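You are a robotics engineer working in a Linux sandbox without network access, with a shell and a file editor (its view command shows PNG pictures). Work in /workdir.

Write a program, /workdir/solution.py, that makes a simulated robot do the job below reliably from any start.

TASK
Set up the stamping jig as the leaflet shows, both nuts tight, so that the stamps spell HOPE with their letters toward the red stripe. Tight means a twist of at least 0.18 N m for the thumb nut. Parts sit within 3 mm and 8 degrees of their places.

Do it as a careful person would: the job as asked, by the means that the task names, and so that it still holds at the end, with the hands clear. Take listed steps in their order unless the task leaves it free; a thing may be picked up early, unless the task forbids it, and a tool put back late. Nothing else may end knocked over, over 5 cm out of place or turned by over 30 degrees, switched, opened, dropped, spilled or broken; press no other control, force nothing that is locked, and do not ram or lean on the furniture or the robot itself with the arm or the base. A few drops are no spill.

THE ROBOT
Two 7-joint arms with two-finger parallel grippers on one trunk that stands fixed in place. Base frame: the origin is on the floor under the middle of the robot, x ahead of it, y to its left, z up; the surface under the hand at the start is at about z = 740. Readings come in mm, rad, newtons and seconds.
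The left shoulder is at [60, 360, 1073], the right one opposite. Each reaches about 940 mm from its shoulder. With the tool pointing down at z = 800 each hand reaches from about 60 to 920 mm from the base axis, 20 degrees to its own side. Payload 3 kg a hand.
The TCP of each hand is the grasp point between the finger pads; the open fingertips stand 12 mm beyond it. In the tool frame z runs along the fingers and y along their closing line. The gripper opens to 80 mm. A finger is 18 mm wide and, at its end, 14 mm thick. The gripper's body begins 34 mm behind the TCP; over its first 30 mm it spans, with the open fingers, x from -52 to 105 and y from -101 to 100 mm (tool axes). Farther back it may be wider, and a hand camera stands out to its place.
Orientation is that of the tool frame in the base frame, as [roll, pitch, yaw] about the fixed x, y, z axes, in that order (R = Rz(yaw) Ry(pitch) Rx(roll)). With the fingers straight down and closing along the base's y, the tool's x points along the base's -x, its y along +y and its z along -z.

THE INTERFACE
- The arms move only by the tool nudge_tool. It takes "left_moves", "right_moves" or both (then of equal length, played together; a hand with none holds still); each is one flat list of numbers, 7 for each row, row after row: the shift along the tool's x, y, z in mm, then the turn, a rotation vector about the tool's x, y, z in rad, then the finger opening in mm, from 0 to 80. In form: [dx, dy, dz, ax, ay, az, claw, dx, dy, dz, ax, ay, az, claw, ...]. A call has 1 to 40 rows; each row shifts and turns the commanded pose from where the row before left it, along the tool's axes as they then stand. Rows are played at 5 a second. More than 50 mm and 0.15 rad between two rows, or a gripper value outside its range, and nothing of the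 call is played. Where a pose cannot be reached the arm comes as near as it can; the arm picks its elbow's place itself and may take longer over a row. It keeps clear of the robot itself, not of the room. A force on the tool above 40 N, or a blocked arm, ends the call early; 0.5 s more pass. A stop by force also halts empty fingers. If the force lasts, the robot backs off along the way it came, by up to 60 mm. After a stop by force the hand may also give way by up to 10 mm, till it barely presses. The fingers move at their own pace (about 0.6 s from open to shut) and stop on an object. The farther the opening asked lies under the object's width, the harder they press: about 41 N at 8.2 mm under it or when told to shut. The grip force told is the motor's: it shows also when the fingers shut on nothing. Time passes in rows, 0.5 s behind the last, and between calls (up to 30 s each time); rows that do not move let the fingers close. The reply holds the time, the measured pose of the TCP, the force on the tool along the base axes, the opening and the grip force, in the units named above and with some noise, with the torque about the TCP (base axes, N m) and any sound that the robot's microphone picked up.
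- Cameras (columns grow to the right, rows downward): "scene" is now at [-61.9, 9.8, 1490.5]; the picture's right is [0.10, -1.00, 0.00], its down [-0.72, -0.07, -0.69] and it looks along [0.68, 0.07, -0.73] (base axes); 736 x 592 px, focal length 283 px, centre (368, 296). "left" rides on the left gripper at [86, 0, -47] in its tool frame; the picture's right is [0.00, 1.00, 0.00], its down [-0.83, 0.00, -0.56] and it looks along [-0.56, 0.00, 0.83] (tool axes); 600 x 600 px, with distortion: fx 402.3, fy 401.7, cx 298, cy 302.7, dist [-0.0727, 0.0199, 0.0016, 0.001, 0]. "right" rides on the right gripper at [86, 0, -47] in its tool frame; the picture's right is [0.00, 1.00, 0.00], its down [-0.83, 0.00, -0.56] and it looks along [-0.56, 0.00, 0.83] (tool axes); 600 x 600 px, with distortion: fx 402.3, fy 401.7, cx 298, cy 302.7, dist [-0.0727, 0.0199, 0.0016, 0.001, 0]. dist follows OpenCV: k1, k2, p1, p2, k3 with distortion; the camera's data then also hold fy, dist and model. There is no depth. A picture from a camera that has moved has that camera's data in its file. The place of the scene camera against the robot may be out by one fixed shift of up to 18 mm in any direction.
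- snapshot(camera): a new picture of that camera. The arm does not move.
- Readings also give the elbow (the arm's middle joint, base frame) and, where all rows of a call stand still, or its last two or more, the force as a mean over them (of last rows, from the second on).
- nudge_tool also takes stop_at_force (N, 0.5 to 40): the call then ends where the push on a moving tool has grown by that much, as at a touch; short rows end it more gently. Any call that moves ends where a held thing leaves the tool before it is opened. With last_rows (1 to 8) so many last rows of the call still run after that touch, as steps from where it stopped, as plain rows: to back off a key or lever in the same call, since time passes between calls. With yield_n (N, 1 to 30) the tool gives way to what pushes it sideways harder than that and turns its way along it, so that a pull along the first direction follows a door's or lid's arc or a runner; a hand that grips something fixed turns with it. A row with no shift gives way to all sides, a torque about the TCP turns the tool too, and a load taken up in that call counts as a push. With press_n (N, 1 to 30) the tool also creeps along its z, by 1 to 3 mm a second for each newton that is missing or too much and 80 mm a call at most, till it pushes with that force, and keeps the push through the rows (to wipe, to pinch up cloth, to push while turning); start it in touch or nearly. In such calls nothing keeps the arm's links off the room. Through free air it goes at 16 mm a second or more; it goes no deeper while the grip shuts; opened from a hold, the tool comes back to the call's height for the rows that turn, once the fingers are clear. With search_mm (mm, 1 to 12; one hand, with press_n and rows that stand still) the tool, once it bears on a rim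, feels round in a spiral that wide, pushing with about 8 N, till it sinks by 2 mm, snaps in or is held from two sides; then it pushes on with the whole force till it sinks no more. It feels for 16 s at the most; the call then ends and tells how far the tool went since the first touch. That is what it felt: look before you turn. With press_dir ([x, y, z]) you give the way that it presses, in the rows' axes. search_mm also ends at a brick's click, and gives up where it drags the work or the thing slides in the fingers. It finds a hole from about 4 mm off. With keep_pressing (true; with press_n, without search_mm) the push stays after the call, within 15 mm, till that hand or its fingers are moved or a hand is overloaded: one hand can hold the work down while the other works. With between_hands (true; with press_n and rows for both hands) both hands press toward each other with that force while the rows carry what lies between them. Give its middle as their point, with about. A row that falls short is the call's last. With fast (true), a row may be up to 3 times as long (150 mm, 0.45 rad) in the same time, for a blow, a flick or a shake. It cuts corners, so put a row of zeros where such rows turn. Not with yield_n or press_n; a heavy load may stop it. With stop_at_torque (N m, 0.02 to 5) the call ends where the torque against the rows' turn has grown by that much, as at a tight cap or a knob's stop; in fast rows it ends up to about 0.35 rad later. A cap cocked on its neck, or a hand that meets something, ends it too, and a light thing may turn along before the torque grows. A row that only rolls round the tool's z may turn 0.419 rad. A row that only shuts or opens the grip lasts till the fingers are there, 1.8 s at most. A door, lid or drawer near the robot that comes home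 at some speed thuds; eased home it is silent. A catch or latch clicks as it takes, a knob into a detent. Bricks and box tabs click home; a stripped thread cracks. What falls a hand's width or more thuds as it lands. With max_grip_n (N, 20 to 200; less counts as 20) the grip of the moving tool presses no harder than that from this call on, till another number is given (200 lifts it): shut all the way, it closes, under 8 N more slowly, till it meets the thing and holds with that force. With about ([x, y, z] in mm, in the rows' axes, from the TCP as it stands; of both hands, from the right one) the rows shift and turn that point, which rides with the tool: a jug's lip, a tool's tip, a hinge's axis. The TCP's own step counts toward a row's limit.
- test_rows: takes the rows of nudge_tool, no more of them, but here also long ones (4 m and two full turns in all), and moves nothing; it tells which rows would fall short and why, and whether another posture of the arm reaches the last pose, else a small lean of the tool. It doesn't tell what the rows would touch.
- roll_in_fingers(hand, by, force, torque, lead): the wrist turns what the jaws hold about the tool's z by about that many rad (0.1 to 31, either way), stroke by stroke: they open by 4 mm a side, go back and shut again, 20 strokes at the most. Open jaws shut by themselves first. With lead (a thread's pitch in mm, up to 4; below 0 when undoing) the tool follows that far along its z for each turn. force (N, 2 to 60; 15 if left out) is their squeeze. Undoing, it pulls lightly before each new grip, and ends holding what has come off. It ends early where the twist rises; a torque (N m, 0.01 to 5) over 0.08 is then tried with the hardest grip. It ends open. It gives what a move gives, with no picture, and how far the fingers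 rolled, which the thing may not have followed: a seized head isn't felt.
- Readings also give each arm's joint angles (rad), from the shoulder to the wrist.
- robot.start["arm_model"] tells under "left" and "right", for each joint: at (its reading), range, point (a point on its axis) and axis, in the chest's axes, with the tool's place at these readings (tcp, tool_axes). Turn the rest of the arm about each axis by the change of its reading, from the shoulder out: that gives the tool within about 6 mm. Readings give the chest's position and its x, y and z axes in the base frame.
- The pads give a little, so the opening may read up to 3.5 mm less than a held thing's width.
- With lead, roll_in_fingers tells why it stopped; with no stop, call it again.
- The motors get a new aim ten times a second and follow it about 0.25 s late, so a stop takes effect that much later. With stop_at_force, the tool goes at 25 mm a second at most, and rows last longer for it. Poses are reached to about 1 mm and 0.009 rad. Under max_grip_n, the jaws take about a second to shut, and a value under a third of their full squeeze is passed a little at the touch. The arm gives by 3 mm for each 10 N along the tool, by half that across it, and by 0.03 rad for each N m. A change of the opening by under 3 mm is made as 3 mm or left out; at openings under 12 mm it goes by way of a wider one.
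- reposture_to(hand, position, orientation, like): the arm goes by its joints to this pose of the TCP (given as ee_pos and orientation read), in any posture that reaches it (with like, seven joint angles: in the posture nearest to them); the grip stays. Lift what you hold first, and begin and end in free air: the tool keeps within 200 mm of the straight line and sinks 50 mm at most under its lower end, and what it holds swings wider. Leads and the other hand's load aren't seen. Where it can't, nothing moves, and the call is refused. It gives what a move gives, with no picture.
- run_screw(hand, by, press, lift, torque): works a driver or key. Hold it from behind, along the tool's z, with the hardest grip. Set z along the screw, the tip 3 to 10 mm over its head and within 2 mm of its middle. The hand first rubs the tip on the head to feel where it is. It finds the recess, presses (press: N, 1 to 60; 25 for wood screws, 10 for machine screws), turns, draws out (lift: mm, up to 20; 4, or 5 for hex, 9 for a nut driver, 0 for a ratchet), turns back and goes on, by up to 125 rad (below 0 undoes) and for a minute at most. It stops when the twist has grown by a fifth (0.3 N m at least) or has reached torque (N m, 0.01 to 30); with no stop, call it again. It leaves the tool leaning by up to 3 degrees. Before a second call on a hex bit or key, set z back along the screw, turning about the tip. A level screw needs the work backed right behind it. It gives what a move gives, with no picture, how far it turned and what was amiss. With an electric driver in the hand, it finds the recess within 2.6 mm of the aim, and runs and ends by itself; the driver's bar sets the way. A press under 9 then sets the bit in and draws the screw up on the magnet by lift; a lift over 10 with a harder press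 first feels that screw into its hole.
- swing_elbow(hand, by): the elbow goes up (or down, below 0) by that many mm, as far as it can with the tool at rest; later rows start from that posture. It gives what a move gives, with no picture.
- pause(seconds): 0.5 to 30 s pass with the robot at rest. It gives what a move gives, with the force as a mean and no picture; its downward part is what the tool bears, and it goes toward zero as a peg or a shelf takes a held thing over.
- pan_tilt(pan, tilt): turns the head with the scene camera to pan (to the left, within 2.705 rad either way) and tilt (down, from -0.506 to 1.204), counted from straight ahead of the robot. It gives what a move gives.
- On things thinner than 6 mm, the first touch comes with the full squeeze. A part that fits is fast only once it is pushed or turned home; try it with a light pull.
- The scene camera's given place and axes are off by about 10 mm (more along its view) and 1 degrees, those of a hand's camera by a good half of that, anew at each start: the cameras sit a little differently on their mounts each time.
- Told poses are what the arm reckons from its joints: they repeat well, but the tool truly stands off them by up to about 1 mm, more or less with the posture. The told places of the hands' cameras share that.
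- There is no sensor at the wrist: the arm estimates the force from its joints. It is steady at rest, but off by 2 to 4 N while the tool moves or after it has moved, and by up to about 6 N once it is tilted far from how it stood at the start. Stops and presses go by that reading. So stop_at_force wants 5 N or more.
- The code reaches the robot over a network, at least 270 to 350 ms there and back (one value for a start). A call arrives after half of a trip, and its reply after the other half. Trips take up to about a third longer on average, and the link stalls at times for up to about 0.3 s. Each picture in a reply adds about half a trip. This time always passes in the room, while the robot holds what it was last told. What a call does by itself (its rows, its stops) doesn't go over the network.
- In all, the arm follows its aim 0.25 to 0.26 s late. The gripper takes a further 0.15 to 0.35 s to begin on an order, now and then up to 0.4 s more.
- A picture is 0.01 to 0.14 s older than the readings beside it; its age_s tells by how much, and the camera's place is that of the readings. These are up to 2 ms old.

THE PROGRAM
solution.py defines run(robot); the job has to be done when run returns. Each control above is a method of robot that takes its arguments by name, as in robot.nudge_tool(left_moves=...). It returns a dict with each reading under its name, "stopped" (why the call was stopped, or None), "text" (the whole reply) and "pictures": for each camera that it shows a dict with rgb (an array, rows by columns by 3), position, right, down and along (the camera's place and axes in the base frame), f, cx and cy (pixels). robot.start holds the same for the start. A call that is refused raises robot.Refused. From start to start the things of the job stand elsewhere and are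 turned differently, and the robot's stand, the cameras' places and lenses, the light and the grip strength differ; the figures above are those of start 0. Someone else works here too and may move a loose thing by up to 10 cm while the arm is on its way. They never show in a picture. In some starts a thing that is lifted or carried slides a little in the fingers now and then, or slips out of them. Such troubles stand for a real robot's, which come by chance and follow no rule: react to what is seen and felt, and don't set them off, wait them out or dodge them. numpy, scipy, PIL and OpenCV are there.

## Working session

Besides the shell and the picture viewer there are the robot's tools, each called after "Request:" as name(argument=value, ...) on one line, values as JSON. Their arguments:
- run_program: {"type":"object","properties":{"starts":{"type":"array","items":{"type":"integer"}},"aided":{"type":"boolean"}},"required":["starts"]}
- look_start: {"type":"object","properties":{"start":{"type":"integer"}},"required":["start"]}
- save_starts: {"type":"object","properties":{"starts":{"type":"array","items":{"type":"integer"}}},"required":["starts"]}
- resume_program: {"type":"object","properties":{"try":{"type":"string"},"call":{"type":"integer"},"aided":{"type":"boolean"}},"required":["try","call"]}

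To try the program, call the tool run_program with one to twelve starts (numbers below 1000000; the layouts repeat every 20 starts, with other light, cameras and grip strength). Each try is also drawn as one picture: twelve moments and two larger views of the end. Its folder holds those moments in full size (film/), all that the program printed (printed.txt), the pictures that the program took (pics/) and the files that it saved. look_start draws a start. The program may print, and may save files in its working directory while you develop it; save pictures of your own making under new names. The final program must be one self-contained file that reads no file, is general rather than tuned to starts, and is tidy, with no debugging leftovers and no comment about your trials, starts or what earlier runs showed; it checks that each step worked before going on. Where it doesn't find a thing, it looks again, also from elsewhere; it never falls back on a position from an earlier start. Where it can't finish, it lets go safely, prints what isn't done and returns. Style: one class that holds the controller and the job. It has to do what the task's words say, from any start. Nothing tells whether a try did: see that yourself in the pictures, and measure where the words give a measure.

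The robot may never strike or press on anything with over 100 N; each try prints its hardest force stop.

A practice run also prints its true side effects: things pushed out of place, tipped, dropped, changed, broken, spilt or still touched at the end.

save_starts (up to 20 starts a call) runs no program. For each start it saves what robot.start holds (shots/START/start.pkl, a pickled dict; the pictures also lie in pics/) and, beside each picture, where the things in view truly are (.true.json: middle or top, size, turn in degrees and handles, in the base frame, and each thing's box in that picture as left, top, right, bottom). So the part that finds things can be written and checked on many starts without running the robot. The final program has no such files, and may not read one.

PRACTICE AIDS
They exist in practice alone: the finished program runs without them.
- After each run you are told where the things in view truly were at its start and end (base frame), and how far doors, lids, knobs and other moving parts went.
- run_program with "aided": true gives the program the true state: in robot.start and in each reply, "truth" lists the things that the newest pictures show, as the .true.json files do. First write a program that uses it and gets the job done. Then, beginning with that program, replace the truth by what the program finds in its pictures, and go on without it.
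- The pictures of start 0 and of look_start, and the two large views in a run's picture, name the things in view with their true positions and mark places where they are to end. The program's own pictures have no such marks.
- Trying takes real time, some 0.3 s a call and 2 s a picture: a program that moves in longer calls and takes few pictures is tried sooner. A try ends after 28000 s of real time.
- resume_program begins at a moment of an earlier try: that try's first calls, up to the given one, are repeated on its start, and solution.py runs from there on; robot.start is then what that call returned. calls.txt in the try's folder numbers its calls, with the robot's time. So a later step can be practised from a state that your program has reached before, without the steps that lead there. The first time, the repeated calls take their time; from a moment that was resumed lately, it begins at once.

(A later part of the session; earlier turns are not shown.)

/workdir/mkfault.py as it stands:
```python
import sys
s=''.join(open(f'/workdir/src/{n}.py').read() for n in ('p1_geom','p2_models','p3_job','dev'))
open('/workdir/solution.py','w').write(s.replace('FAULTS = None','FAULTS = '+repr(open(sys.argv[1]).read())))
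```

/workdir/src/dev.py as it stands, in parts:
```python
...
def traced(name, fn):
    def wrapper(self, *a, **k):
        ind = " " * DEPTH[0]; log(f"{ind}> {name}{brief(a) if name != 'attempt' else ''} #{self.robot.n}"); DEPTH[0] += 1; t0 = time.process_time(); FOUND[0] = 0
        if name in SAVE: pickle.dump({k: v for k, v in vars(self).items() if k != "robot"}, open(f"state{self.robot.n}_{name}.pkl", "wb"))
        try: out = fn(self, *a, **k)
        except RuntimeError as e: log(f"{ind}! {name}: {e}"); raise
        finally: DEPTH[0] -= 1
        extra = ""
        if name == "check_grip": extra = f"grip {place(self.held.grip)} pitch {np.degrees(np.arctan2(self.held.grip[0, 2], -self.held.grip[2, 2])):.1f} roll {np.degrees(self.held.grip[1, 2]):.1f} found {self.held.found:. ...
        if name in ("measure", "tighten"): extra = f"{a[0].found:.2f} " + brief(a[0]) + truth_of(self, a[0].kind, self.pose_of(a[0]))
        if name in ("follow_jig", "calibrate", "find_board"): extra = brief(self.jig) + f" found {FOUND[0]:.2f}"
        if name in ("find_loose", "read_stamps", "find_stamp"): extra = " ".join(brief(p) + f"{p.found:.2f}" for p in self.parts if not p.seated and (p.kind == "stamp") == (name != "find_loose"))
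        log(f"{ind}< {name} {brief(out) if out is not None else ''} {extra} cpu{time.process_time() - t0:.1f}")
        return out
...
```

```bash
cd /workdir && sed -n 520,850p src/p3_job.py
```

```text
                break
        return max((plan for plan in plans if plan.merit > 0), key=lambda plan: plan.merit, default=None)

    def pick(self, part, plan):
        """Looks at a part from over it, takes it and lifts it."""
        hand, before = plan.hand, self.pose_of(part)
        self.travel(hand, shift(z=HOVER) @ before @ plan.grasp, plan.opening)
        if not self.measure(part, self.look(hand)):
            self.lose(part, "is not where it was")
        pose, obstacles = self.pose_of(part), self.obstacles(part)
        tool = pose @ plan.grasp
        if length(place(pose) - place(before)) > 3 and self.clearance(tool, plan.opening, obstacles) < 0.3:
            raise RuntimeError(f"the {part.kind} has shifted")
        self.settle(hand, shift(z=20) @ tool, 0.7)
        # A plate that lies flat can only be pinched with the fingertips on its support.
        deeper = 6 * (part.kind == "plate" and least_gap(shift(z=-3) @ tool, fingers(plan.opening), obstacles) < 0)
        if self.lower_to(hand, tool[2, 3] - deeper, 2.0 if deeper else 4.0) > 3 + deeper:
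            self.rise(hand, HOVER)
            self.lose(part, "lies otherwise than it seemed")
        if abs(self.grip(hand, 0.0) + 0.5 - 2 * KINDS[part.kind].box[0][1]) > 3.5:
            self.grip(hand, plan.opening)
            self.rise(hand, HOVER)
            self.lose(part, "was missed by the fingers")
        self.held, self.taken_at = part, self.tool[hand]
        part.hand, part.grip = hand, squared(part.kind, inverse(self.taken_at) @ pose)
        if not self.rise(hand, 25, 5.0, stop_at_force=15):
            self.release()
            self.lose(part, "does not come free")
        self.rise(hand, HOVER - 25)
        self.check_grip(self.look(hand))

    def insert(self, seat, proof=lambda: True):
        """Carries the held part over a seat and lowers it home, still holding it."""
        part, hand, kind = self.held, self.held.hand, KINDS[self.held.kind]

        def goal(z, probe=(0, 0)):
            tool = self.placed(seat) @ inverse(part.grip)
            return shift(*apply(turn(z=heading(tool)), (*np.multiply(probe, kind.probe), z))) @ tool

        self.travel(hand, goal(kind.way_in + 12))
        for probe in PROBES:
            view = self.look(hand)
            self.check_grip(view)
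            if on_jig(seat):
                self.follow_jig(view)
            self.settle(hand, goal(kind.way_in + 4, probe), 0.3, apply(part.grip, kind.keys))
            self.lower_to(hand, goal(-2.5)[2, 3])
            if part.kind != "stamp":
                self.check_grip(self.look(hand))
            high = (apply(self.pose_of(part), kind.keys) - apply(self.placed(seat), kind.keys))[:, 2]
            if abs(high).max() < kind.slack and proof():
                return
            self.rise(hand, goal(kind.way_in + 10)[2, 3] - self.tool[hand][2, 3], 4.0)
            self.settle(hand, goal(kind.way_in + 10), 2.0)
        raise RuntimeError(f"the {part.kind} does not go in")

    def release(self, seat=None):
        part = self.held
        part.pose = inverse(self.board) @ self.pose_of(part) if seat is None else seat
        self.held, part.seated = None, seat is not None and on_jig(seat)
        self.grip(part.hand, self.reading[part.hand + "_width"] + 10)
        self.rise(part.hand, HOVER)

    def put_back(self):
        """Sets the held part down where it was taken from, or failing that straight down."""
        part = self.held
        if self.attempt(lambda: self.travel(part.hand, shift(z=30) @ self.taken_at)):
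            self.settle(part.hand, shift(z=25) @ self.taken_at, 0.5)
        if self.held:
            self.lower_to(part.hand, self.board[2, 3] + TABLE_Z)
            self.release()
            self.forget(part)

    def move(self, part, hands, ways, seats):
        """Takes a part and sets it in one of some seats; tells whether there was a grasp that allows it."""
        plan = self.choose_grasp(part, hands, ways, seats)
        if plan:
            self.pick(part, plan)
            self.insert(plan.seat)
            self.release(plan.seat)
        return plan is not None

    def move_aside(self, part, ways, suits):
        """Takes a part that lies awkwardly and lays it, as level as may be, on a free spot that suits the next step.

        Tells whether there was a grasp for that.
        """
        plan = self.choose_grasp(part, RIGHT_FIRST, ways)
        if plan is None:
            return False
        self.pick(part, plan)
        hand, box, obstacles = plan.hand, KINDS[part.kind].box, self.obstacles()
        outline = apply(part.grip, edges_of(part)[:, 0] if part.kind == "nut" else corners(box))
        up = apply(turn(y=np.pi), part.grip[:3, 1 if part.kind == "stamp" else 2])
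        axis, swing = np.cross(up, (0, 0, 1)), np.arctan2(length(up[:2]), up[2])

        def laying(x, y, yaw, angle):
            axes = turn(z=yaw) @ turn(*angle * axis / (length(axis) + 1e-9)) @ turn(y=np.pi)
            points = apply(axes, outline)
            return self.board @ shift(x, y) @ shift(*-points.mean(0)[:2], -points[:, 2].min()) @ axes

        def effort(choice):
            return (length(place(laying(*choice)) - place(self.tool[hand])) / 100 - 60 * choice[3]
                    + abs(wrap(choice[2] - heading(self.tool[hand]))))

        spots = product((-50, -20, 15), (-230, -190, -150, -120, 115, 190), np.arange(-3, 3.3, 0.4))
        angles = {min(swing, angle) for angle in np.arange(0.1, 0.9, 0.04)}
        for *spot, angle in sorted([(*spot, angle) for spot in spots for angle in angles], key=effort):
            tool, rest = laying(*spot, angle), laying(*spot, swing) @ part.grip
            if (self.spare_reach(hand, tool) > 12 and self.clearance(shift(z=1.5) @ tool, 2 * box[0][1] + 12, obstacles) > 1
                    and least_gap(rest, [solid(np.eye(4), box)], obstacles[len(FLOORS):]) > 17
                    and suits(new_part(part.kind, levelled(part.kind, inverse(self.board) @ rest)))):
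                self.travel(hand, shift(z=25) @ tool)
                self.lower_to(hand, tool[2, 3] - 15)
                self.release()
                self.forget(part)
                return True
        raise RuntimeError(f"no free spot for the {part.kind}")

    def plan_drag(self, part):
        """A hand, the pose of its shut fingertips on a part, and a free way from there to more room; or None."""
        (middle, half), obstacles = self.solid_of(part), self.obstacles(part)
        along, shares = middle[:3, half.argmax()], np.linspace(0, 1, 6)
        top = shift(*place(middle) + (0, 0, min(half / (abs(middle[2, :3]) + 1e-6))))
        overs = [top @ hand_axes(np.arctan2(along[1], along[0]) + side) @ shift(z=-12) for side in (0, np.pi)]

        def ease(way):
            return min(5, max(self.clearance(shift(*way) @ over, 45, obstacles) for over in overs)) - length(way) / 20

        ways = [apply(turn(z=angle), (far, 0, 0)) for angle in np.arange(16) * np.pi / 8 for far in (25, 45, 70)]
        touches = sorted(product((0, 0.5, -0.5), (0, 0.3, -0.3, 0.6), np.arange(16) * np.pi / 8), key=lambda c: length(c[:2]))
        for way in sorted(ways, key=ease, reverse=True):
            gaps = [least_gap(shift(*share * way[:2], 3), [(middle, half)], obstacles) for share in shares]
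            if min(gaps) > min(gaps[0], 1.5) - 0.5:
                for (off, tilt, yaw), hand in product(touches, RIGHT_FIRST):
                    tool = shift(*off * (half.max() - 13) * along) @ top @ hand_axes(yaw, tilt) @ shift(-9 * np.sign(tilt), 0, -12)
                    if all(self.spare_reach(hand, pose) > 8 and self.clearance(pose, 0, obstacles) > 1
                           for pose in [shift(z=HOVER) @ tool] + [shift(*share * way) @ tool for share in shares]):
                        return hand, tool, way

    def drag(self, part):
        """Drags a part that no grasp can reach to where there is more room; tells whether there was a way for that."""
        plan = self.plan_drag(part)
        if plan:
            hand, tool, way = plan
            self.travel(hand, shift(z=HOVER) @ tool, 0.0)
            self.settle(hand, shift(z=15) @ tool, 1.0)
            self.lower_to(hand, tool[2, 3] - 6)
            self.rise(hand, -2)
            self.follow(hand, self.track(hand, [shift(*way) @ self.tool[hand]], 4.0), stop_at_force=20)
            self.rise(hand, HOVER)
            self.forget(part)
        return plan is not None

    # ------------------------------------------------------------ the job

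    def prepare(self):
        if self.board is None:
            self.find_board()
        views = []
        for hand in RIGHT_FIRST:
            if hand not in self.camera_offset:
                self.calibrate(hand)
            if not self.colours:
                self.read_stamps()
            views += self.survey(hand)
        self.leaflet = guess_leaflet([self.screened(view) for view in views], self.board)
        self.search(views)
        self.prepared = True

    def work_on(self, parts, *steps):
        """Takes the first step that can be done with one of some parts; the last resort is to drag one."""
        if not any(step(part) for step in (*steps, self.drag) for part in parts):
            self.forget(*parts)
            raise RuntimeError(f"the {parts[0].kind} cannot be reached")

    def mount(self, part, hands, seats):
        """Sets a plate, guide or stamp in its seat and checks it there; tells whether there was a grasp for that."""
        if not self.move(part, hands, from_above(part.kind), seats):
            return False
        view = self.look(part.hand)
        self.attempt(lambda: self.follow_jig(view))
        self.confirm(part, view)
        return True

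    def mount_bar(self, kind):
        ways, seats = from_above(kind), [SEATS[kind], SEATS[kind] @ turn(z=np.pi)]
        self.work_on(self.need(kind), lambda bar: self.mount(bar, LEFT_FIRST, seats),
                     lambda bar: self.move_aside(bar, ways, lambda laid: self.choose_grasp(laid, LEFT_FIRST, ways, seats)))

    def plan_nut(self, nut):
        """A grasp with which a nut can be screwed onto a free stud, or None."""
        taken = [other.pose[1, 3] for other in self.seated("nut")]
        for hand in RIGHT_FIRST:
            seats = [shift(0, y, NUT_START_Z) for y in sorted(STUDS, key=lambda y: -SIDE[hand] * y) if y not in taken]
            if nut.pose[2, 2] > 0.999 and self.spare_reach(hand, self.jig @ seats[0] @ hand_axes(0)) > 12:
                plan = self.choose_grasp(nut, [hand], [NUT_UPRIGHT])
                if plan:
                    plan.seat = seats[0]
                    return plan

    def mount_nut(self):
        self.work_on(self.need("nut"), self.start_nut,
                     lambda nut: self.move_aside(nut, [NUT_ANYHOW if nut.pose[2, 2] > 0.5 else NUT_TOPPLED], self.plan_nut))

    def start_nut(self, nut):
        """Sets a nut on a stud and turns it until the thread holds it; tells whether there was a grasp for that."""
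        def thread_holds():
            self.play(plan.hand, [[0, 0, 0, 0, 0, 0.2]] * 12, press_n=4, about=[float(nut.grip[0, 3]), 0.0, 0.0])
            before = self.tool[plan.hand][2, 3]
            return not self.rise(plan.hand, 6, 1.0, stop_at_force=6) and self.tool[plan.hand][2, 3] - before < 2.5

        plan = self.plan_nut(nut)
        if plan:
            self.pick(nut, plan)
            self.insert(plan.seat @ turn(z=-SIDE[plan.hand] * QUARTER - heading(inverse(nut.grip))), thread_holds)
            self.release(plan.seat)
        return plan is not None

    def tighten(self, nut):
        """Runs a started nut down its stud and tightens it."""
        hand, y, rolled = nut.hand, nut.pose[1, 3], 0.0

        def around(z):
            return self.jig @ shift(z=z) @ nut.pose @ hand_axes(-SIDE[hand] * QUARTER)

        def roll(by, torque):
            self.grip(hand, 44.0)
            self.follow_jig(self.look(hand))
            self.settle(hand, around(1.5), 0.6)
            reply = self.take(self.robot.roll_in_fingers(hand=hand, by=by, force=60, torque=torque, lead=PITCH))
            nut.pose = shift(0, y, max(NUT_HOME_Z, nut.pose[2, 3] - PITCH * reply["fingers rolled"] / (2 * np.pi)))
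            return reply

        self.travel(hand, around(HOVER), 44.0)
        for _ in range(6):
            reply = roll(31, SNUG)
            rolled += reply["fingers rolled"]
            # A weak grip slips on the tight nut before the wrist feels the twist.
            if reply["stopped"] and nut.pose[2, 3] < NUT_HOME_Z + 1.5 or rolled > 55:
                break
        roll(4, TIGHT)
        self.grip(hand, 44.0)
        self.rise(hand, HOVER)
        self.settle(hand, around(HOVER), 3.0)
        view = self.look(hand)
        self.follow_jig(view)
        pose, found = refine(edges_of(nut), [self.screened(view, nut)], self.pose_of(nut), (0.3, 0.3, 4, 1e-3, 1e-3, 1e-3),
                             (12, 8, 5, 3, 2, 2))
        if found > KINDS["nut"].sure:
            nut.pose = shift(0, y, (inverse(self.jig) @ pose)[2, 3])
        elif not reply["stopped"]:
            self.lose(nut, "is not on its stud")
        if nut.pose[2, 3] > NUT_HOME_Z + 2.5:
            raise RuntimeError("the nut is not yet down on the guide")
        nut.pose, nut.tight = shift(0, y, NUT_HOME_Z), True

    def mount_stamp(self):
        """Brings a stamp a step nearer to its socket."""
        known = [part.letter for part in self.parts]
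        for letter in WORD:
            if letter not in known:
                return self.find_stamp(letter)
        stamps = sorted(self.loose("stamp"), key=lambda stamp: (lean(stamp.pose) < 0.5, WORD.index(stamp.letter)))
        self.work_on(stamps, lambda stamp: self.set_stamp(stamp) if lean(stamp.pose) < 0.5 else self.stand_stamp_up(stamp))

    def free_slots(self, stamp):
        others = [place(other.pose) for other in self.loose("stamp") if other is not stamp]
        return [seat for seat in RACK_SEATS[::-1] if all(length(place(seat) - other) > 15 for other in others)]

    def set_stamp(self, stamp):
        """Sets an upright stamp in its socket, or else turns it in the rack; tells whether either could be done."""
        turned = [seat @ turn(z=side * QUARTER) for side in (1, -1) for seat in self.free_slots(stamp)]
        return (self.mount(stamp, RIGHT_FIRST, [SOCKET_SEATS[WORD.index(stamp.letter)]])
                or abs(heading(stamp.pose)) > 2.3 and self.move(stamp, ["right"], from_above("stamp"), turned))

    def stand_stamp_up(self, stamp):
        """Stands a fallen stamp in the rack, or else lays it where that is easier; tells whether either could be done."""
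        seats = [seat @ turn(z=QUARTER) for seat in self.free_slots(stamp)]
        if not self.move(stamp, ["right"], [STAMP_ASLANT], seats):
            return self.move_aside(stamp, STAMP_LYING, lambda laid: self.choose_grasp(laid, ["right"], [STAMP_ASLANT], seats[:1]))
        if not self.find_label(stamp):
            self.lose(stamp, "has not stayed in the rack")
        return True

    def inspect(self):
        """Checks from the side of the red stripe that the stamps stand in their sockets and spell the word."""
        view = self.look_at("right", apply(inverse(self.board) @ self.jig, (0, 0, 80)), 0, -0.2, 190)
        self.follow_jig(view)
        for stamp in self.seated("stamp"):
            if read_letter(view, self.confirm(stamp, view), WORD) != stamp.letter:
                self.lose(stamp, "does not show its letter")
        self.inspected = True

    def left_to_do(self):
        """What is not done yet, in the leaflet's order, each with its next step."""
        slack = [nut for nut in self.seated("nut") if not nut.tight]
        tasks = [(not self.prepared, "find the things", self.prepare),
                 (not self.seated("plate"), "lay the plate over the studs", lambda: self.mount_bar("plate")),
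                 (not self.seated("guide"), "set the guide on the plate", lambda: self.mount_bar("guide")),
                 (slack, "tighten a nut", lambda: self.tighten(slack[0])),
                 (len(self.seated("nut")) < len(STUDS), "screw on a nut", self.mount_nut),
                 (len(self.seated("stamp")) < len(WORD), "set the stamps", self.mount_stamp),
                 (not self.inspected, "check the word", self.inspect)]
        return [(name, step) for due, name, step in tasks if due]

    def attempt(self, step):
        """Does a step; tells whether it worked."""
        try:
            step()
        except (RuntimeError, ValueError, self.robot.Refused) as why:
            print(why)
            return False
        return True

    def run(self):
        setbacks = 0
        for _ in range(MOST_STEPS):
            if not self.left_to_do() or setbacks >= MOST_SETBACKS:
                break
            setbacks += not self.attempt(self.left_to_do()[0][1])
            if self.held:
                self.attempt(self.put_back)
        for hand in SIDE:
            self.attempt(lambda: self.park(hand))
        names = [name for name, _ in self.left_to_do()]
        print("Not done: " + ", ".join(names) if names else f"The jig is set up and spells {WORD}.")
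```

```bash
cd /workdir && cat src/p2_models.py; cat /tmp/mc_nut-up.txt | cut -c1-200; pgrep -af mc.py
```

```text
# ---------------------------------------------------------------- the things

STUDS = (60, -60)
SOCKETS = (30, 10, -10, -30)
RACK_SLOTS = (-125, -165, -205, -245)
TABLE_Z, ANVIL_Z, STUD_Z = -9.0, 27.8, 57.0

LABEL = rectangle(-64, 0, 0.1, 8, 55)
STRIPE = np.vstack([edge((-25.8, -79.5, 20), (-25.8, 79.5, 20)),
                    *[edge((-35, y, 20), (-25.8, y, 20), pitch=1.5) for y in (-79.5, 79.5)]])
ANVIL = rectangle(0, 0, ANVIL_Z, 8.9, 72)
BOARD_MARKS = np.vstack([LABEL, STRIPE, ANVIL, rectangle(30, 0, 0, 110, 280, 16)])
BROWN, BRASS = (60, 35, 22), (0.66, 0.49, 0.05)
JIG_PATCHES = [([(-35, 35), (-85, 85)], 19, (12, 14), (15, 15, 15)), ([(-36, -26), (-80, 80)], 20, (20, 7), (160, 30, 20)),
               ([(-9, 9), (-72, 72)], ANVIL_Z, (20, 10), (110, 110, 110))]
JIG_PAINT = painted([([(-52, 52), (-102, 102)], 0, (14, 14), BROWN), *JIG_PATCHES])
BOARD_PAINT = painted([([(-115, 160), (-315, 315)], TABLE_Z, (22, 30), (150, 120, 70)),
                       ([(-80, 140), (-280, 280)], 0, (30, 30), BROWN),
                       ([(-72, -56), (-55, 55)], 0, (20, 10), (130, 120, 95)), *JIG_PATCHES])
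FLOORS = [[(-600, 900), (-900, 900), (-100, TABLE_Z)], [(-80, 140), (-280, 280), (TABLE_Z, 0)]]
BOARD_FITTINGS = [[(50, 80), (-265, -105), (0, 22)], *[[(-37, -13), (y - 6, y + 6), (0, 10)] for y in (145, 235)]]
JIG_BODY = [[(-36, 35), (-85, 85), (0, 20)], [(-9, 9), (-72, 72), (0, ANVIL_Z)],
            *[[(-3, 3), (y - 3, y + 3), (0, STUD_Z)] for y in STUDS]]
RACK_HOLES = [(55, 75), (-265, -105), (21, 22)]

LEAFLET_SLOPE = turn(y=np.radians(-70))
LEAFLET = [(-10, 288), (-218, 218), (-60, 7)]
LEAFLET_FACE = apply(LEAFLET_SLOPE, corners([(5, 12, 20), np.linspace(-204, 204, 50), [0]]))
LEAFLET_AROUND = np.vstack([corners([(-7, -14), np.linspace(-225, 225, 50), [0]]),
                            corners([(0, 8, 16), (-245, -232, -219, 219, 232, 245), [0]])])

HAND = [solid(np.eye(4), box) for box in [
    [(-19, 19), (-102, 102), (-50, -34)], [(-31, 31), (-102, 102), (-126, -50)], [(-53, -26), (-19, 19), (-85, -42)],
    [(72, 112), (-20, 20), (-84, -38)], [(25, 85), (-12, 12), (-90, -60)], [(-55, 55), (-55, 55), (-300, -126)]]]
FINGER = [[(-9, 9), (0, 14), (-6, 12)], [(-10.5, 10.5), (0, 20), (-20, -6)], [(-10.5, 10.5), (0, 27), (-34, -20)]]
PAD, WRIST, WRIST_OFFSET, WRIST_MIDDLE, FOREARM_REACH = 7.0, 207.0, 88.0, 0.95, 719.0


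def fingers(opening, tool=np.eye(4)):
    return [solid(tool @ turn(z=side) @ shift(y=opening / 2), box) for side in (0, np.pi) for box in FINGER]


def square_bar(top, bottom, pitch, half=5.9, end=5.9):
    """The long edges and the lower end of a stretch of a stamp."""
    side = np.vstack([*[edge((-half, y * half, top), (-end, y * end, bottom), (-1, 0, 0), pitch) for y in (-1, 1)],
                      edge((-end, -end, bottom), (-end, end, bottom), (-1, 0, 0), 1.5)])
    return np.vstack([carried(turn(z=k * QUARTER), side) for k in range(4)])


LETTER_FACE = shift(-6.1, 0, -13.5) @ turn(y=-QUARTER)
STAMP_HEAD = np.vstack([rectangle(0, 0, 0, 5.6, 5.6, 1.5), square_bar(0, -27.8, 2)])
STAMP = np.vstack([STAMP_HEAD, square_bar(-28, -63.8, 4), square_bar(-63.8, -72, 2, end=3.5)])
NUT_BODY = np.vstack([circle(0, 0, 3.38, 20), circle(0, -9.6, 12.85, 32, 1, 0), circle(0, -9.6, 12.85, 32, 0, -1),
                      circle(0, -0.5, 12.85, 32, 0.9, -0.4), circle(0, -14, 8, 24, 0.5, -0.85), circle(0, -14, 3.38, 20, 0, -1)])
ROUND_HOLES = np.vstack([circle(y, 0, 3.45, 16) for y in STUDS])
SQUARE_HOLES = np.vstack([rectangle(0, y, 0, 6.45, 6.45, 2.5) for y in SOCKETS])
# sure: the share of the edges that proves a part is there. keys: the points that must meet their mates.
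# way_in: the part's travel from there to its seat. slack: how far above its seat it may be let go.
# probe: the steps, along and across the pads, in which it is tried round its seat.
KINDS = {
    "plate": SimpleNamespace(
        box=[(-13, 13), (-70, 70), (-1.5, 0)], edges=np.vstack([rectangle(0, 0, 0, 13, 70), ROUND_HOLES]), sure=0.55,
        keys=[(0, y, 0) for y in STUDS], way_in=29.5, slack=2.5, probe=(0.8, 0.8)),
    "guide": SimpleNamespace(
        box=[(-13, 13), (-72, 72), (-20, 0)], edges=np.vstack([rectangle(0, 0, 0, 13, 72), ROUND_HOLES, SQUARE_HOLES]),
        sure=0.55, keys=[(0, y, -20) for y in STUDS], way_in=28.0, slack=2.5, probe=(0.8, 0.8)),
    "nut": SimpleNamespace(
        box=[(-13, 13), (-13, 13), (-14, 0)], edges=np.vstack([circle(0, -0.8, 12.85, 40), NUT_BODY]),
        sure=0.45, keys=[(0, 0, -14)], way_in=2.0, slack=3.5, probe=(1.2, 0.9)),
    "stamp": SimpleNamespace(
        box=[(-6, 6), (-6, 6), (-72, 0)], edges=STAMP_HEAD,
        sure=0.35, keys=[(0, -6, -72), (0, 6, -72)], way_in=22.0, slack=9.0, probe=(3.5, 1.5)),
}
CLOSE_EDGES = {"nut": np.vstack([circle(0, 0, 12.2, 48), NUT_BODY]), "stamp": STAMP}
SEATS = {"plate": shift(z=ANVIL_Z + 1.5), "guide": shift(z=ANVIL_Z + 21.5)}
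SOCKET_SEATS = [shift(0, y, ANVIL_Z + 73.5) for y in SOCKETS]
RACK_SEATS = [shift(65, y, 72) for y in RACK_SLOTS]
NUT_START_Z, NUT_HOME_Z, PITCH = 69.0, ANVIL_Z + 35.5, 1.0

# A way to grasp gives, in the part's frame, the least, the best and the greatest value of what may be chosen:
# the hand's yaw, tilt, roll and spin, the place of the pads' middle (along, height, aside) and the fingers' play.
ANY_ANGLE, SLIGHT_TILT = (-np.pi, 0, np.pi), (-0.5, 0, 0.5)
FROM_ABOVE = {"plate": dict(tilt=SLIGHT_TILT, along=(-30, 0, 30), height=(-1, -1, 5.5)),
              "guide": dict(tilt=SLIGHT_TILT, along=(-30, 0, 30), height=(-9, -9, -1)),
              "stamp": dict(tilt=SLIGHT_TILT, height=(-13, -13, -8))}
NUT_UPRIGHT = dict(yaw=ANY_ANGLE, height=(-5.5, -5.5, -2))
NUT_ANYHOW = dict(yaw=ANY_ANGLE, tilt=(-1.1, 0, 1.1), roll=(-0.5, 0, 0.5), height=(-5.5, -5.5, 0), aside=(-6, 0, 6))
NUT_TOPPLED = dict(NUT_ANYHOW, tilt=ANY_ANGLE, height=(-12, -5, -2))
# A lying stamp has its y axis up. Taken aslant by its head it can be stood up; else it is taken from above and moved.
STAMP_ASLANT = dict(facing=-1, tilt=(-0.98, -0.87, -0.8), along=(4, 4.5, 6), height=(-18, -12, -10))
STAMP_LYING = [dict(facing=side, tilt=side * QUARTER + np.array((-0.7, 0, 0.7)), roll=(-0.2, 0, 0.2), spin=(-0.45, 0, 0.45),
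                    along=(0, 1, 5), height=(-58, -36, -12)) for side in (1, -1)]
GRASP_COSTS = dict(yaw=0.05, tilt=2, roll=6, spin=5, along=0.05, height=0.06, aside=0.2, play=0.06)


def new_part(kind, pose, found=0.0, letter=None):
    return SimpleNamespace(kind=kind, pose=pose, found=found, letter=letter, seated=False, tight=False, hand=None, grip=None)


def from_above(kind):
    return [dict(FROM_ABOVE[kind], facing=side) for side in (1, -1)]


def edges_of(part):
    return STAMP if part.kind == "stamp" and lean(part.pose) > 0.5 else KINDS[part.kind].edges


def levelled(kind, pose):
    """A pose without the slight lean that is only an error of measuring."""
    if lean(pose) > (0.15 if kind == "nut" else 0.06) or kind == "nut" and pose[2, 2] < 0:
        return pose
    return shift(*place(pose)) @ turn(z=0 if kind == "nut" else heading(pose))


def squared(kind, grip):
    """A part's pose in the tool's frame after the closing fingers have centred and squared it."""
    across = grip[1, :3] * ((1, 1, 0) if kind == "nut" else (1, 0, 0))
    swing = np.cross(grip[:3, :3] @ across / length(across), (0, 1, 0))
    grip = shift(z=PAD) @ turn(*swing) @ shift(z=-PAD) @ grip
    return shift(y=-grip[1, 3]) @ grip


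def on_jig(seat):
    """Seats on the jig are given in its frame, those in the rack in the board's."""
    return abs(seat[1, 3]) < 100


# ---------------------------------------------------------------- finding them

def showing(views, point):
    return [view for view in views if in_view(view, point[None])[0]] or views


def dark_holes(view, plane):
    """Small dark spots in a bright face near a plane: their points on it, and the colour round each."""
    points, colours, seen = plan_view(view, plane, (-260, 290), (-440, 440), 0.8)
    bright = np.log(cv2.GaussianBlur(colours[..., :2].mean(-1), (0, 0), 1.0) + 10)
    ring = np.round(circle(0, 0, 8, 12)[:, 0, :2]).astype(int)
    depth = np.min([np.roll(bright * seen, step, (0, 1)) for step in ring], axis=0) - bright
    depth = cv2.GaussianBlur(np.maximum(depth, 0) * seen, (0, 0), 1.5)
    spots = np.argwhere((depth > 0.12) & (depth == maximum_filter(depth, 11)))
    return [(points[i, j], np.median(colours[tuple(((ring + (i, j)) % bright.shape).T)], axis=0)) for i, j in spots]


def bar_pose(one, other, roll=0.0):
    along = (one - other) / length(one - other)
    return shift(*(one + other) / 2) @ turn(z=np.arctan2(-along[0], along[1])) @ turn(x=np.arcsin(along[2])) @ turn(y=roll)


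def guess_bar(kind, view, views, one, other):
    """A plate or guide whose round holes lie on two lines of sight, if the edges speak for one."""
    z = view.eye[2, 3] + (one[2] - view.eye[2, 3]) * (STUDS[0] - STUDS[1]) / length(one - other)

    def pose(values):
        return bar_pose(at_height(view, one, z + values[0] + values[1]), at_height(view, other, z + values[0] - values[1]), values[2])

    edges = KINDS[kind].edges
    if edge_merit(edges, [view], [pose((0, 0, 0))], 2)[0] > 0.45:
        return pose(climb(lambda trials: edge_merit(edges, views, [pose(t) for t in trials], 2), (10, 15, 0.4), 150, 4)[0])


def coloured_spots(views, board, colour):
    """The places on and round the board that show a colour in the most pictures, best first."""
    spans = np.arange(-220, 220, 4), np.arange(-440, 440, 4), np.arange(-3, 95, 6)
    points, votes, count = apply(board, corners(spans)), 0, 1
    for view in views:
        pixels = project(view, points)
        votes = votes + sample(cv2.GaussianBlur(colour_match(view, colour), (0, 0), 4), pixels)
        count = count + sample(view.open, pixels)
    share = (votes / count).reshape([len(span) for span in spans])
    peaks = np.flatnonzero((share > 0.12) & (share == maximum_filter(share, (9, 9, 7))))
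    return points[peaks[np.argsort(-share.flat[peaks])]]


def guess_nuts(view, views, hole):
    """The upright and the upturned nut that fit best with their hole on a line of sight."""
    def guess(face):
        def pose(values):
            return shift(*at_height(view, hole, hole[2] + values[0])) @ turn(*values[1:]) @ face

        return pose(climb(lambda trials: edge_merit(KINDS["nut"].edges, views, [pose(t) for t in trials], 1.5),
                          (18, 0.75, 0.75), 300, 5)[0])

    return [guess(np.eye(4)), guess(turn(x=np.pi) @ shift(z=14))]


def guess_toppled_nuts(views, spot):
    """Nuts that stand on their rim near a brassy spot, facing all ways."""
    def brassy(trials):
        rings = np.vstack([circle(0, 0, radius, 12)[:, 0] for radius in (4, 8, 14, 17)])
        return sum(sample(match, project(view, spot + trials[:, None] + rings @ view.eye[:3, :3].T)) @ np.repeat((1, -1), 24)
                   for view, match in zip(views, matches))

    def guess(yaw):
        def pose(values):
            return shift(*middle + values[:3]) @ turn(z=yaw + values[3]) @ turn(x=QUARTER + values[4]) @ shift(z=5.5)

        return pose(climb(lambda trials: edge_merit(KINDS["nut"].edges, views, [pose(t) for t in trials], 1.5),
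                          (3, 3, 4, 0.55, 0.35), 300, 5)[0])

    matches = [cv2.GaussianBlur(colour_match(view, BRASS), (0, 0), 2) for view in views]
    middle = spot + climb(brassy, (12, 12, 16))[0]
    return [guess(yaw) for yaw in np.arange(6) * np.pi / 3]


def guess_stamps(views, head, colour):
    """Lying stamps, y axis up and pointing all ways, whose coloured head is near a point; the three best."""
    def pose(values, yaw):
        return shift(*head + values[:3]) @ turn(z=yaw + values[3]) @ turn(x=QUARTER + values[4]) @ shift(z=14)

    def merit(trials, yaw):
        poses = [pose(trial, yaw) for trial in trials]
        points = np.array([apply(tried, corners([(-3, 3), [0], (-2, -26, -33, -42)])) for tried in poses])
        match = [sample(image, project(view, points)) @ np.tile((1, 1, -1, -1), 2) / 4 for view, image in zip(views, matches)]
        return edge_merit(STAMP[::3], views, poses, 2) + 0.5 * np.mean(match, axis=0)

    matches = [colour_match(view, colour) for view in views]
    found = {yaw: climb(lambda trials: merit(trials, yaw), (7, 7, 9, 0.45, 0.8), 500, 6) for yaw in np.arange(8) * np.pi / 4}
    return [pose(found[yaw][0], yaw) for yaw in sorted(found, key=lambda yaw: -found[yaw][1])[:3]]


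def label_turn(views, stamp, colour):
    """The quarter turn about a stamp's length that brings its label to the front, by the face that lacks its colour."""
    def coloured(face):
        points = apply(face, corners([(-6, -3, 0, 3, 6), (-3, 0, 3), [0]]))
        matches = [tint_match(sample(view.image, project(view, points)), colour).mean() for view in views
                   if (inverse(face) @ view.eye)[2, 3] > 0.25 * length(place(view.eye) - place(face))]
        return np.mean(matches) if matches else 0.45

    return min((turn(z=k * QUARTER) for k in range(4)), key=lambda spin: coloured(stamp @ spin @ LETTER_FACE))


def guess_leaflet(views, board):
    """The leaflet's foot: where the table's warm colour gives way to pale card."""
    table, pale = apply(board, BOARD_PAINT[0][BOARD_PAINT[0][:, 2] == TABLE_Z]), []
    for view in views:
        wood = np.median(warmth(sample(view.image, project(view, table[in_view(view, table)]))))
        pale.append(np.clip((wood - warmth(view.image)) / 0.25 - 1.3, -1, 1).astype(np.float32) * view.open)
    points = np.vstack([LEAFLET_FACE, LEAFLET_AROUND])
    signs = np.where(np.arange(len(points)) < len(LEAFLET_FACE), 1, -1) / len(points)

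    def merit(poses):
        placed = np.array([apply(pose, points) for pose in poses])
        return np.mean([sample(image, project(view, placed)) @ signs for view, image in zip(views, pale)], axis=0)

    pose, best = slide(merit, board @ shift(200, 0, TABLE_Z), (70, 220, 0.3), 1200, 8)
    return pose if best > 0.15 else None


def guess_painted(view, paint, around, spread, trials):
    """The level pose, within a spread round a given one, at which the picture shows a paint; else None."""
    pose, match = slide(lambda poses: likeness(view, paint, inverse(view.eye) @ poses), around, spread, trials, 8)
    return pose if match > 0.6 else None


def hand_eye(views, board):
    """From pictures of the bare jig: how the camera sits off its told place, the board's pose, the share of edges found."""
    def merit(trials):
        boards = np.array([board @ shift(*trial[:2]) @ turn(z=trial[2]) for trial in trials])
        backs = np.array([shift(*-trial[3:]) for trial in trials])
        return sum(likeness(view, BOARD_PAINT, backs @ inverse(view.eye) @ boards) for view in views)

    def solved(values):
        return nudged(shift(*rough[3:]), values), board @ shift(*values[6:9] + (*rough[:2], 0)) @ turn(z=rough[2] + values[9])

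    def posing(values):
        offset, pose = solved(values)
        return [inverse(view.eye @ offset) @ pose for view in views]

    rough, _ = climb(merit, (15, 15, 0.04, 12, 12, 20), 300)
    values, found = fit(BOARD_MARKS, views, posing,
                        np.array([6, 6, 6, 0.015, 0.015, 0.015, 10, 10, 3, 0.03]), (10, 8, 6, 4, 3, 2, 2))
    return *solved(values), found


def letter_match(view, stamp, letter):
    """How much the label on a stamp's front looks like a letter."""
    _, colours, _ = plan_view(view, stamp @ LETTER_FACE, (-7, 7), (-4.75, 4.75), 0.25)
    glyph = cv2.putText(np.zeros((140, 140), np.uint8), letter, (15, 120), cv2.FONT_HERSHEY_SIMPLEX, 4, 255, 12)
    left, top, width, height = cv2.boundingRect(glyph)
    glyph = cv2.resize(glyph[top:top + height, left:left + width], (25, 34), interpolation=cv2.INTER_AREA)
    glyph = cv2.GaussianBlur(np.pad(glyph, 3).astype(np.float32), (0, 0), 1.5)
    return cv2.matchTemplate(-colours[::-1, ::-1].mean(-1), glyph, cv2.TM_CCOEFF_NORMED).max()


def read_letter(view, stamp, letters):
    """The one of some letters that a stamp's front shows, or None."""
    match, letter = max((letter_match(view, stamp, letter), letter) for letter in letters)
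    return letter if match > 0.62 else None


def head_colour(view, stamp):
    points = apply(stamp, corners([(-3, 0, 3), (-3, 0, 3), [0]]))
    return np.median(sample(view.soft, project(view, points)), axis=0) / brightness(view)
FAIL 1 lay11 k0 (127,-227) yaw162 cpu13 !!the nut cannot be reached mount_nut>work_on !!no nut is in sight mount_nut>need RuntimeError('no nut is in sight')
ok   0 lay17 k0 (-54,-272) yaw-174 cpu36 nl(yaw147,lean53,o35,m8.8) aside[ -51. -230.]96 nr(yaw12,lean36,o35,m10.2) aside[ -50. -230.]23 nr(yaw90,lean0,o40,m11.5)
ok   2 lay17 k0 (-110,-169) yaw57 cpu40 nr(yaw-161,lean46,o40,m8.9) aside[ -50. -230.]103 nr(yaw123,lean10,o40,m9.8) aside[ -50. -230.]46 nr(yaw90,lean0,o40,m11.5)
ok   3 lay16 k0 (-62,63) yaw30 cpu40 nl(yaw-166,lean52,o40,m9.0) aside[-50. 191.]97 nr(yaw77,lean25,o38,m10.0) aside[-50. 190.]39 nl(yaw-90,lean0,o40,m11.5)
ok   4 lay15 k0 (11,140) yaw-151 cpu39 nl(yaw11,lean40,o40,m8.8) aside[ 14. 190.]109 nl(yaw11,lean47,o40,m10.4) aside[ 15. 190.]14 nl(yaw-90,lean0,o40,m11.5)
```

```bash
cd /workdir && sed -i 's/if k != "robot"}, open/if k != "robot" and not callable(v)}, open/' src/dev.py && python mkfault.py faults.txt && python -m py_compile solution.py && grep -n "not callable" solution.py | cut -c1-150
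```

```text
1518:        if name in SAVE: pickle.dump({k: v for k, v in vars(self).items() if k != "robot" and not callable(v)}, open(f"state{self.robot.n}_{name}
```

Request:
run_program(starts=[60,61], aided=true)

```text
start 60: the program ran to its end; ended at 1340 s after 459 calls; force stops 0; side effects: none; picture: runs/026_start60/film.png
truly, at the start (base frame, mm): brass name plate middle [612.0, 240.0, 760.0], turned -90.0 degrees; stamp guide middle [570.0, 100.0, 759.0], turned -88.0 degrees; blue letter stamp middle [702.0, -155.0, 785.0], turned -90.0 degrees; yellow letter stamp middle [702.0, -75.0, 785.0], turned -90.0 degrees; green letter stamp middle [702.0, -195.0, 785.0], turned -90.0 degrees; orange letter stamp middle [702.0, -115.0, 785.0], turned -90.0 degrees; thumb nut middle [767.0, -203.0, 756.0], turned 167.0 degrees; thumb nut middle [649.0, -223.0, 756.0], turned 60.0 degrees; wax tin middle [612.0, -560.0, 748.0], turned -90.0 degrees; pendant box middle [522.0, -560.0, 749.0], turned -86.0 degrees; stamping jig middle [637.0, 50.0, 777.0], turned -90.0 degrees; brown job board middle [667.0, 50.0, 755.0], turned -90.0 degrees; teal mailer left inner wall middle [432.0, -586.0, 741.0], turned to -0.0 degrees (shut 90.0, open 0.0); teal mailer left wall top middle [432.0, -615.0, 741.0], turned to -0.0 degrees (shut 90.0, open 0.0); teal mailer left lid wing middle [587.0, -664.0, 741.0], turned to 0.0 degrees (shut 90.0, open 0.0); teal mailer left back ear middle [509.0, -653.0, 741.0], turned to 0.0 degrees (shut 90.0, open 0.0)
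truly, at the end (base frame, mm): brass name plate middle [635.0, 50.0, 778.0], turned -90.0 degrees; stamp guide middle [636.0, 49.0, 788.0], turned -90.0 degrees; blue letter stamp middle [636.0, 80.0, 814.0], turned -90.0 degrees; yellow letter stamp middle [636.0, 59.0, 814.0], turned -90.0 degrees; green letter stamp middle [636.0, 40.0, 814.0], turned -90.0 degrees; orange letter stamp middle [636.0, 19.0, 814.0], turned -90.0 degrees; thumb nut middle [636.0, 110.0, 805.0], turned 119.0 degrees; thumb nut middle [636.0, -10.0, 805.0], turned 71.0 degrees; pendant box middle [522.0, -560.0, 749.0], turned -86.0 degrees; teal mailer left inner wall middle [432.0, -586.0, 741.0], turned to -0.0 degrees (shut 90.0, open 0.0); teal mailer left wall top middle [432.0, -615.0, 741.0], turned to -0.0 degrees (shut 90.0, open 0.0); wax tin middle [612.0, -560.0, 748.0], turned -90.0 degrees; teal mailer left outer wall middle [432.0, -645.0, 741.0], turned to -0.0 degrees (shut 90.0, open 0.0); teal mailer left front ear middle [356.0, -653.0, 741.0], turned to -0.0 degrees (shut 90.0, open 0.0); teal mailer left back ear middle [509.0, -653.0, 741.0], turned to 0.0 degrees (shut 90.0, open 0.0); teal mailer left lid wing middle [587.0, -664.0, 741.0], turned to 0.0 degrees (shut 90.0, open 0.0)
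truly, parts that move: teal mailer left inner wall turns from 90 (shut) to 0 (open) degrees: -0 at the start, -0 to -0 on the way, -0 at the end; teal mailer left wall top turns from 90 (shut) to 0 (open) degrees: -0 at the start, -0 to -0 on the way, -0 at the end; teal mailer left lid wing turns from 90 (shut) to 0 (open) degrees: 0 at the start, 0 to 0 on the way, 0 at the end; teal mailer left back ear turns from 90 (shut) to 0 (open) degrees: 0 at the start, 0 to 0 on the way, 0 at the end; teal mailer left outer wall turns from 90 (shut) to 0 (open) degrees: -0 at the start, -0 to -0 on the way, -0 at the end; teal mailer left front ear turns from 90 (shut) to 0 (open) degrees: -0 at the start, -0 to -0 on the way, -0 at the end
the guide slipped out of the fingers
the guide slipped out of the fingers
the nut slipped out of the fingers
the stamp slipped out of the fingers
The jig is set up and spells HOPE.

start 61: the program ran to its end; ended at 1020 s after 277 calls; force stops 0; side effects: none; picture: runs/026_start61/film.png
truly, at the start (base frame, mm): brass name plate middle [562.0, 240.0, 760.0], turned -90.0 degrees; stamp guide middle [632.0, 240.0, 759.0], turned -90.0 degrees; blue letter stamp middle [652.0, -155.0, 785.0], turned -90.0 degrees; yellow letter stamp middle [652.0, -75.0, 785.0], turned -90.0 degrees; green letter stamp middle [652.0, -195.0, 785.0], turned -90.0 degrees; orange letter stamp middle [652.0, -115.0, 785.0], turned -90.0 degrees; thumb nut middle [696.0, -147.0, 756.0], turned 71.0 degrees; thumb nut middle [599.0, -166.0, 756.0], turned 28.0 degrees; stamping jig middle [587.0, 50.0, 777.0], turned -90.0 degrees; brown job board middle [617.0, 50.0, 755.0], turned -90.0 degrees; wax tin middle [562.0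, -560.0, 748.0], turned -90.0 degrees; pendant box middle [472.0, -560.0, 749.0], turned -86.0 degrees; teal mailer left inner wall middle [382.0, -586.0, 741.0], turned to -0.0 degrees (shut 90.0, open 0.0); stamping jig leaflet middle [862.0, 46.0, 873.0], turned -89.0 degrees; teal mailer left lid wing middle [537.0, -664.0, 741.0], turned to 0.0 degrees (shut 90.0, open 0.0); teal mailer left wall top middle [382.0, -615.0, 741.0], turned to -0.0 degrees (shut 90.0, open 0.0)
truly, at the end (base frame, mm): brass name plate middle [585.0, 49.0, 778.0], turned -91.0 degrees; stamp guide middle [585.0, 49.0, 788.0], turned -91.0 degrees; blue letter stamp middle [580.0, 109.0, 818.0], turned -141.0 degrees; yellow letter stamp middle [652.0, -75.0, 785.0], turned -90.0 degrees; green letter stamp middle [652.0, -195.0, 785.0], turned -90.0 degrees; orange letter stamp middle [652.0, -115.0, 785.0], turned -90.0 degrees; thumb nut middle [585.0, -10.0, 805.0], turned -71.0 degrees; pendant box middle [472.0, -560.0, 749.0], turned -86.0 degrees; teal mailer left inner wall middle [382.0, -586.0, 741.0], turned to -0.0 degrees (shut 90.0, open 0.0); wax tin middle [562.0, -560.0, 748.0], turned -90.0 degrees; teal mailer left wall top middle [382.0, -615.0, 741.0], turned to -0.0 degrees (shut 90.0, open 0.0); teal mailer left outer wall middle [382.0, -645.0, 741.0], turned to -0.0 degrees (shut 90.0, open 0.0); teal mailer left back ear middle [459.0, -653.0, 741.0], turned to 0.0 degrees (shut 90.0, open 0.0); teal mailer left front ear middle [306.0, -653.0, 741.0], turned to -0.0 degrees (shut 90.0, open 0.0); teal mailer left lid wing middle [537.0, -664.0, 741.0], turned to 0.0 degrees (shut 90.0, open 0.0)
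truly, parts that move: teal mailer left inner wall turns from 90 (shut) to 0 (open) degrees: -0 at the start, -0 to -0 on the way, -0 at the end; teal mailer left lid wing turns from 90 (shut) to 0 (open) degrees: 0 at the start, 0 to 0 on the way, 0 at the end; teal mailer left wall top turns from 90 (shut) to 0 (open) degrees: -0 at the start, -0 to -0 on the way, -0 at the end; teal mailer left back ear turns from 90 (shut) to 0 (open) degrees: 0 at the start, 0 to 0 on the way, 0 at the end; teal mailer left outer wall turns from 90 (shut) to 0 (open) degrees: -0 at the start, -0 to -0 on the way, -0 at the end; teal mailer left front ear turns from 90 (shut) to 0 (open) degrees: -0 at the start, -0 to -0 on the way, -0 at the end
the guide slipped out of the fingers
the nut slipped out of the fingers
the stamp slipped out of the fingers
the right hand was stopped on its way
the right hand was stopped on its way
the right hand was stopped on its way
the right hand was stopped on its way
the right hand was stopped on its way
the right hand was stopped on its way
the right hand was stopped on its way
the right hand was stopped on its way
the right hand was stopped on its way
the right hand was stopped on its way
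the right hand was stopped on its way
the right hand was stopped on its way
the right hand was stopped on its way
the right hand was stopped on its way
the right hand was stopped on its way
the right hand was stopped on its way
the right hand was stopped on its way
Not done: set the stamps, check the word
```

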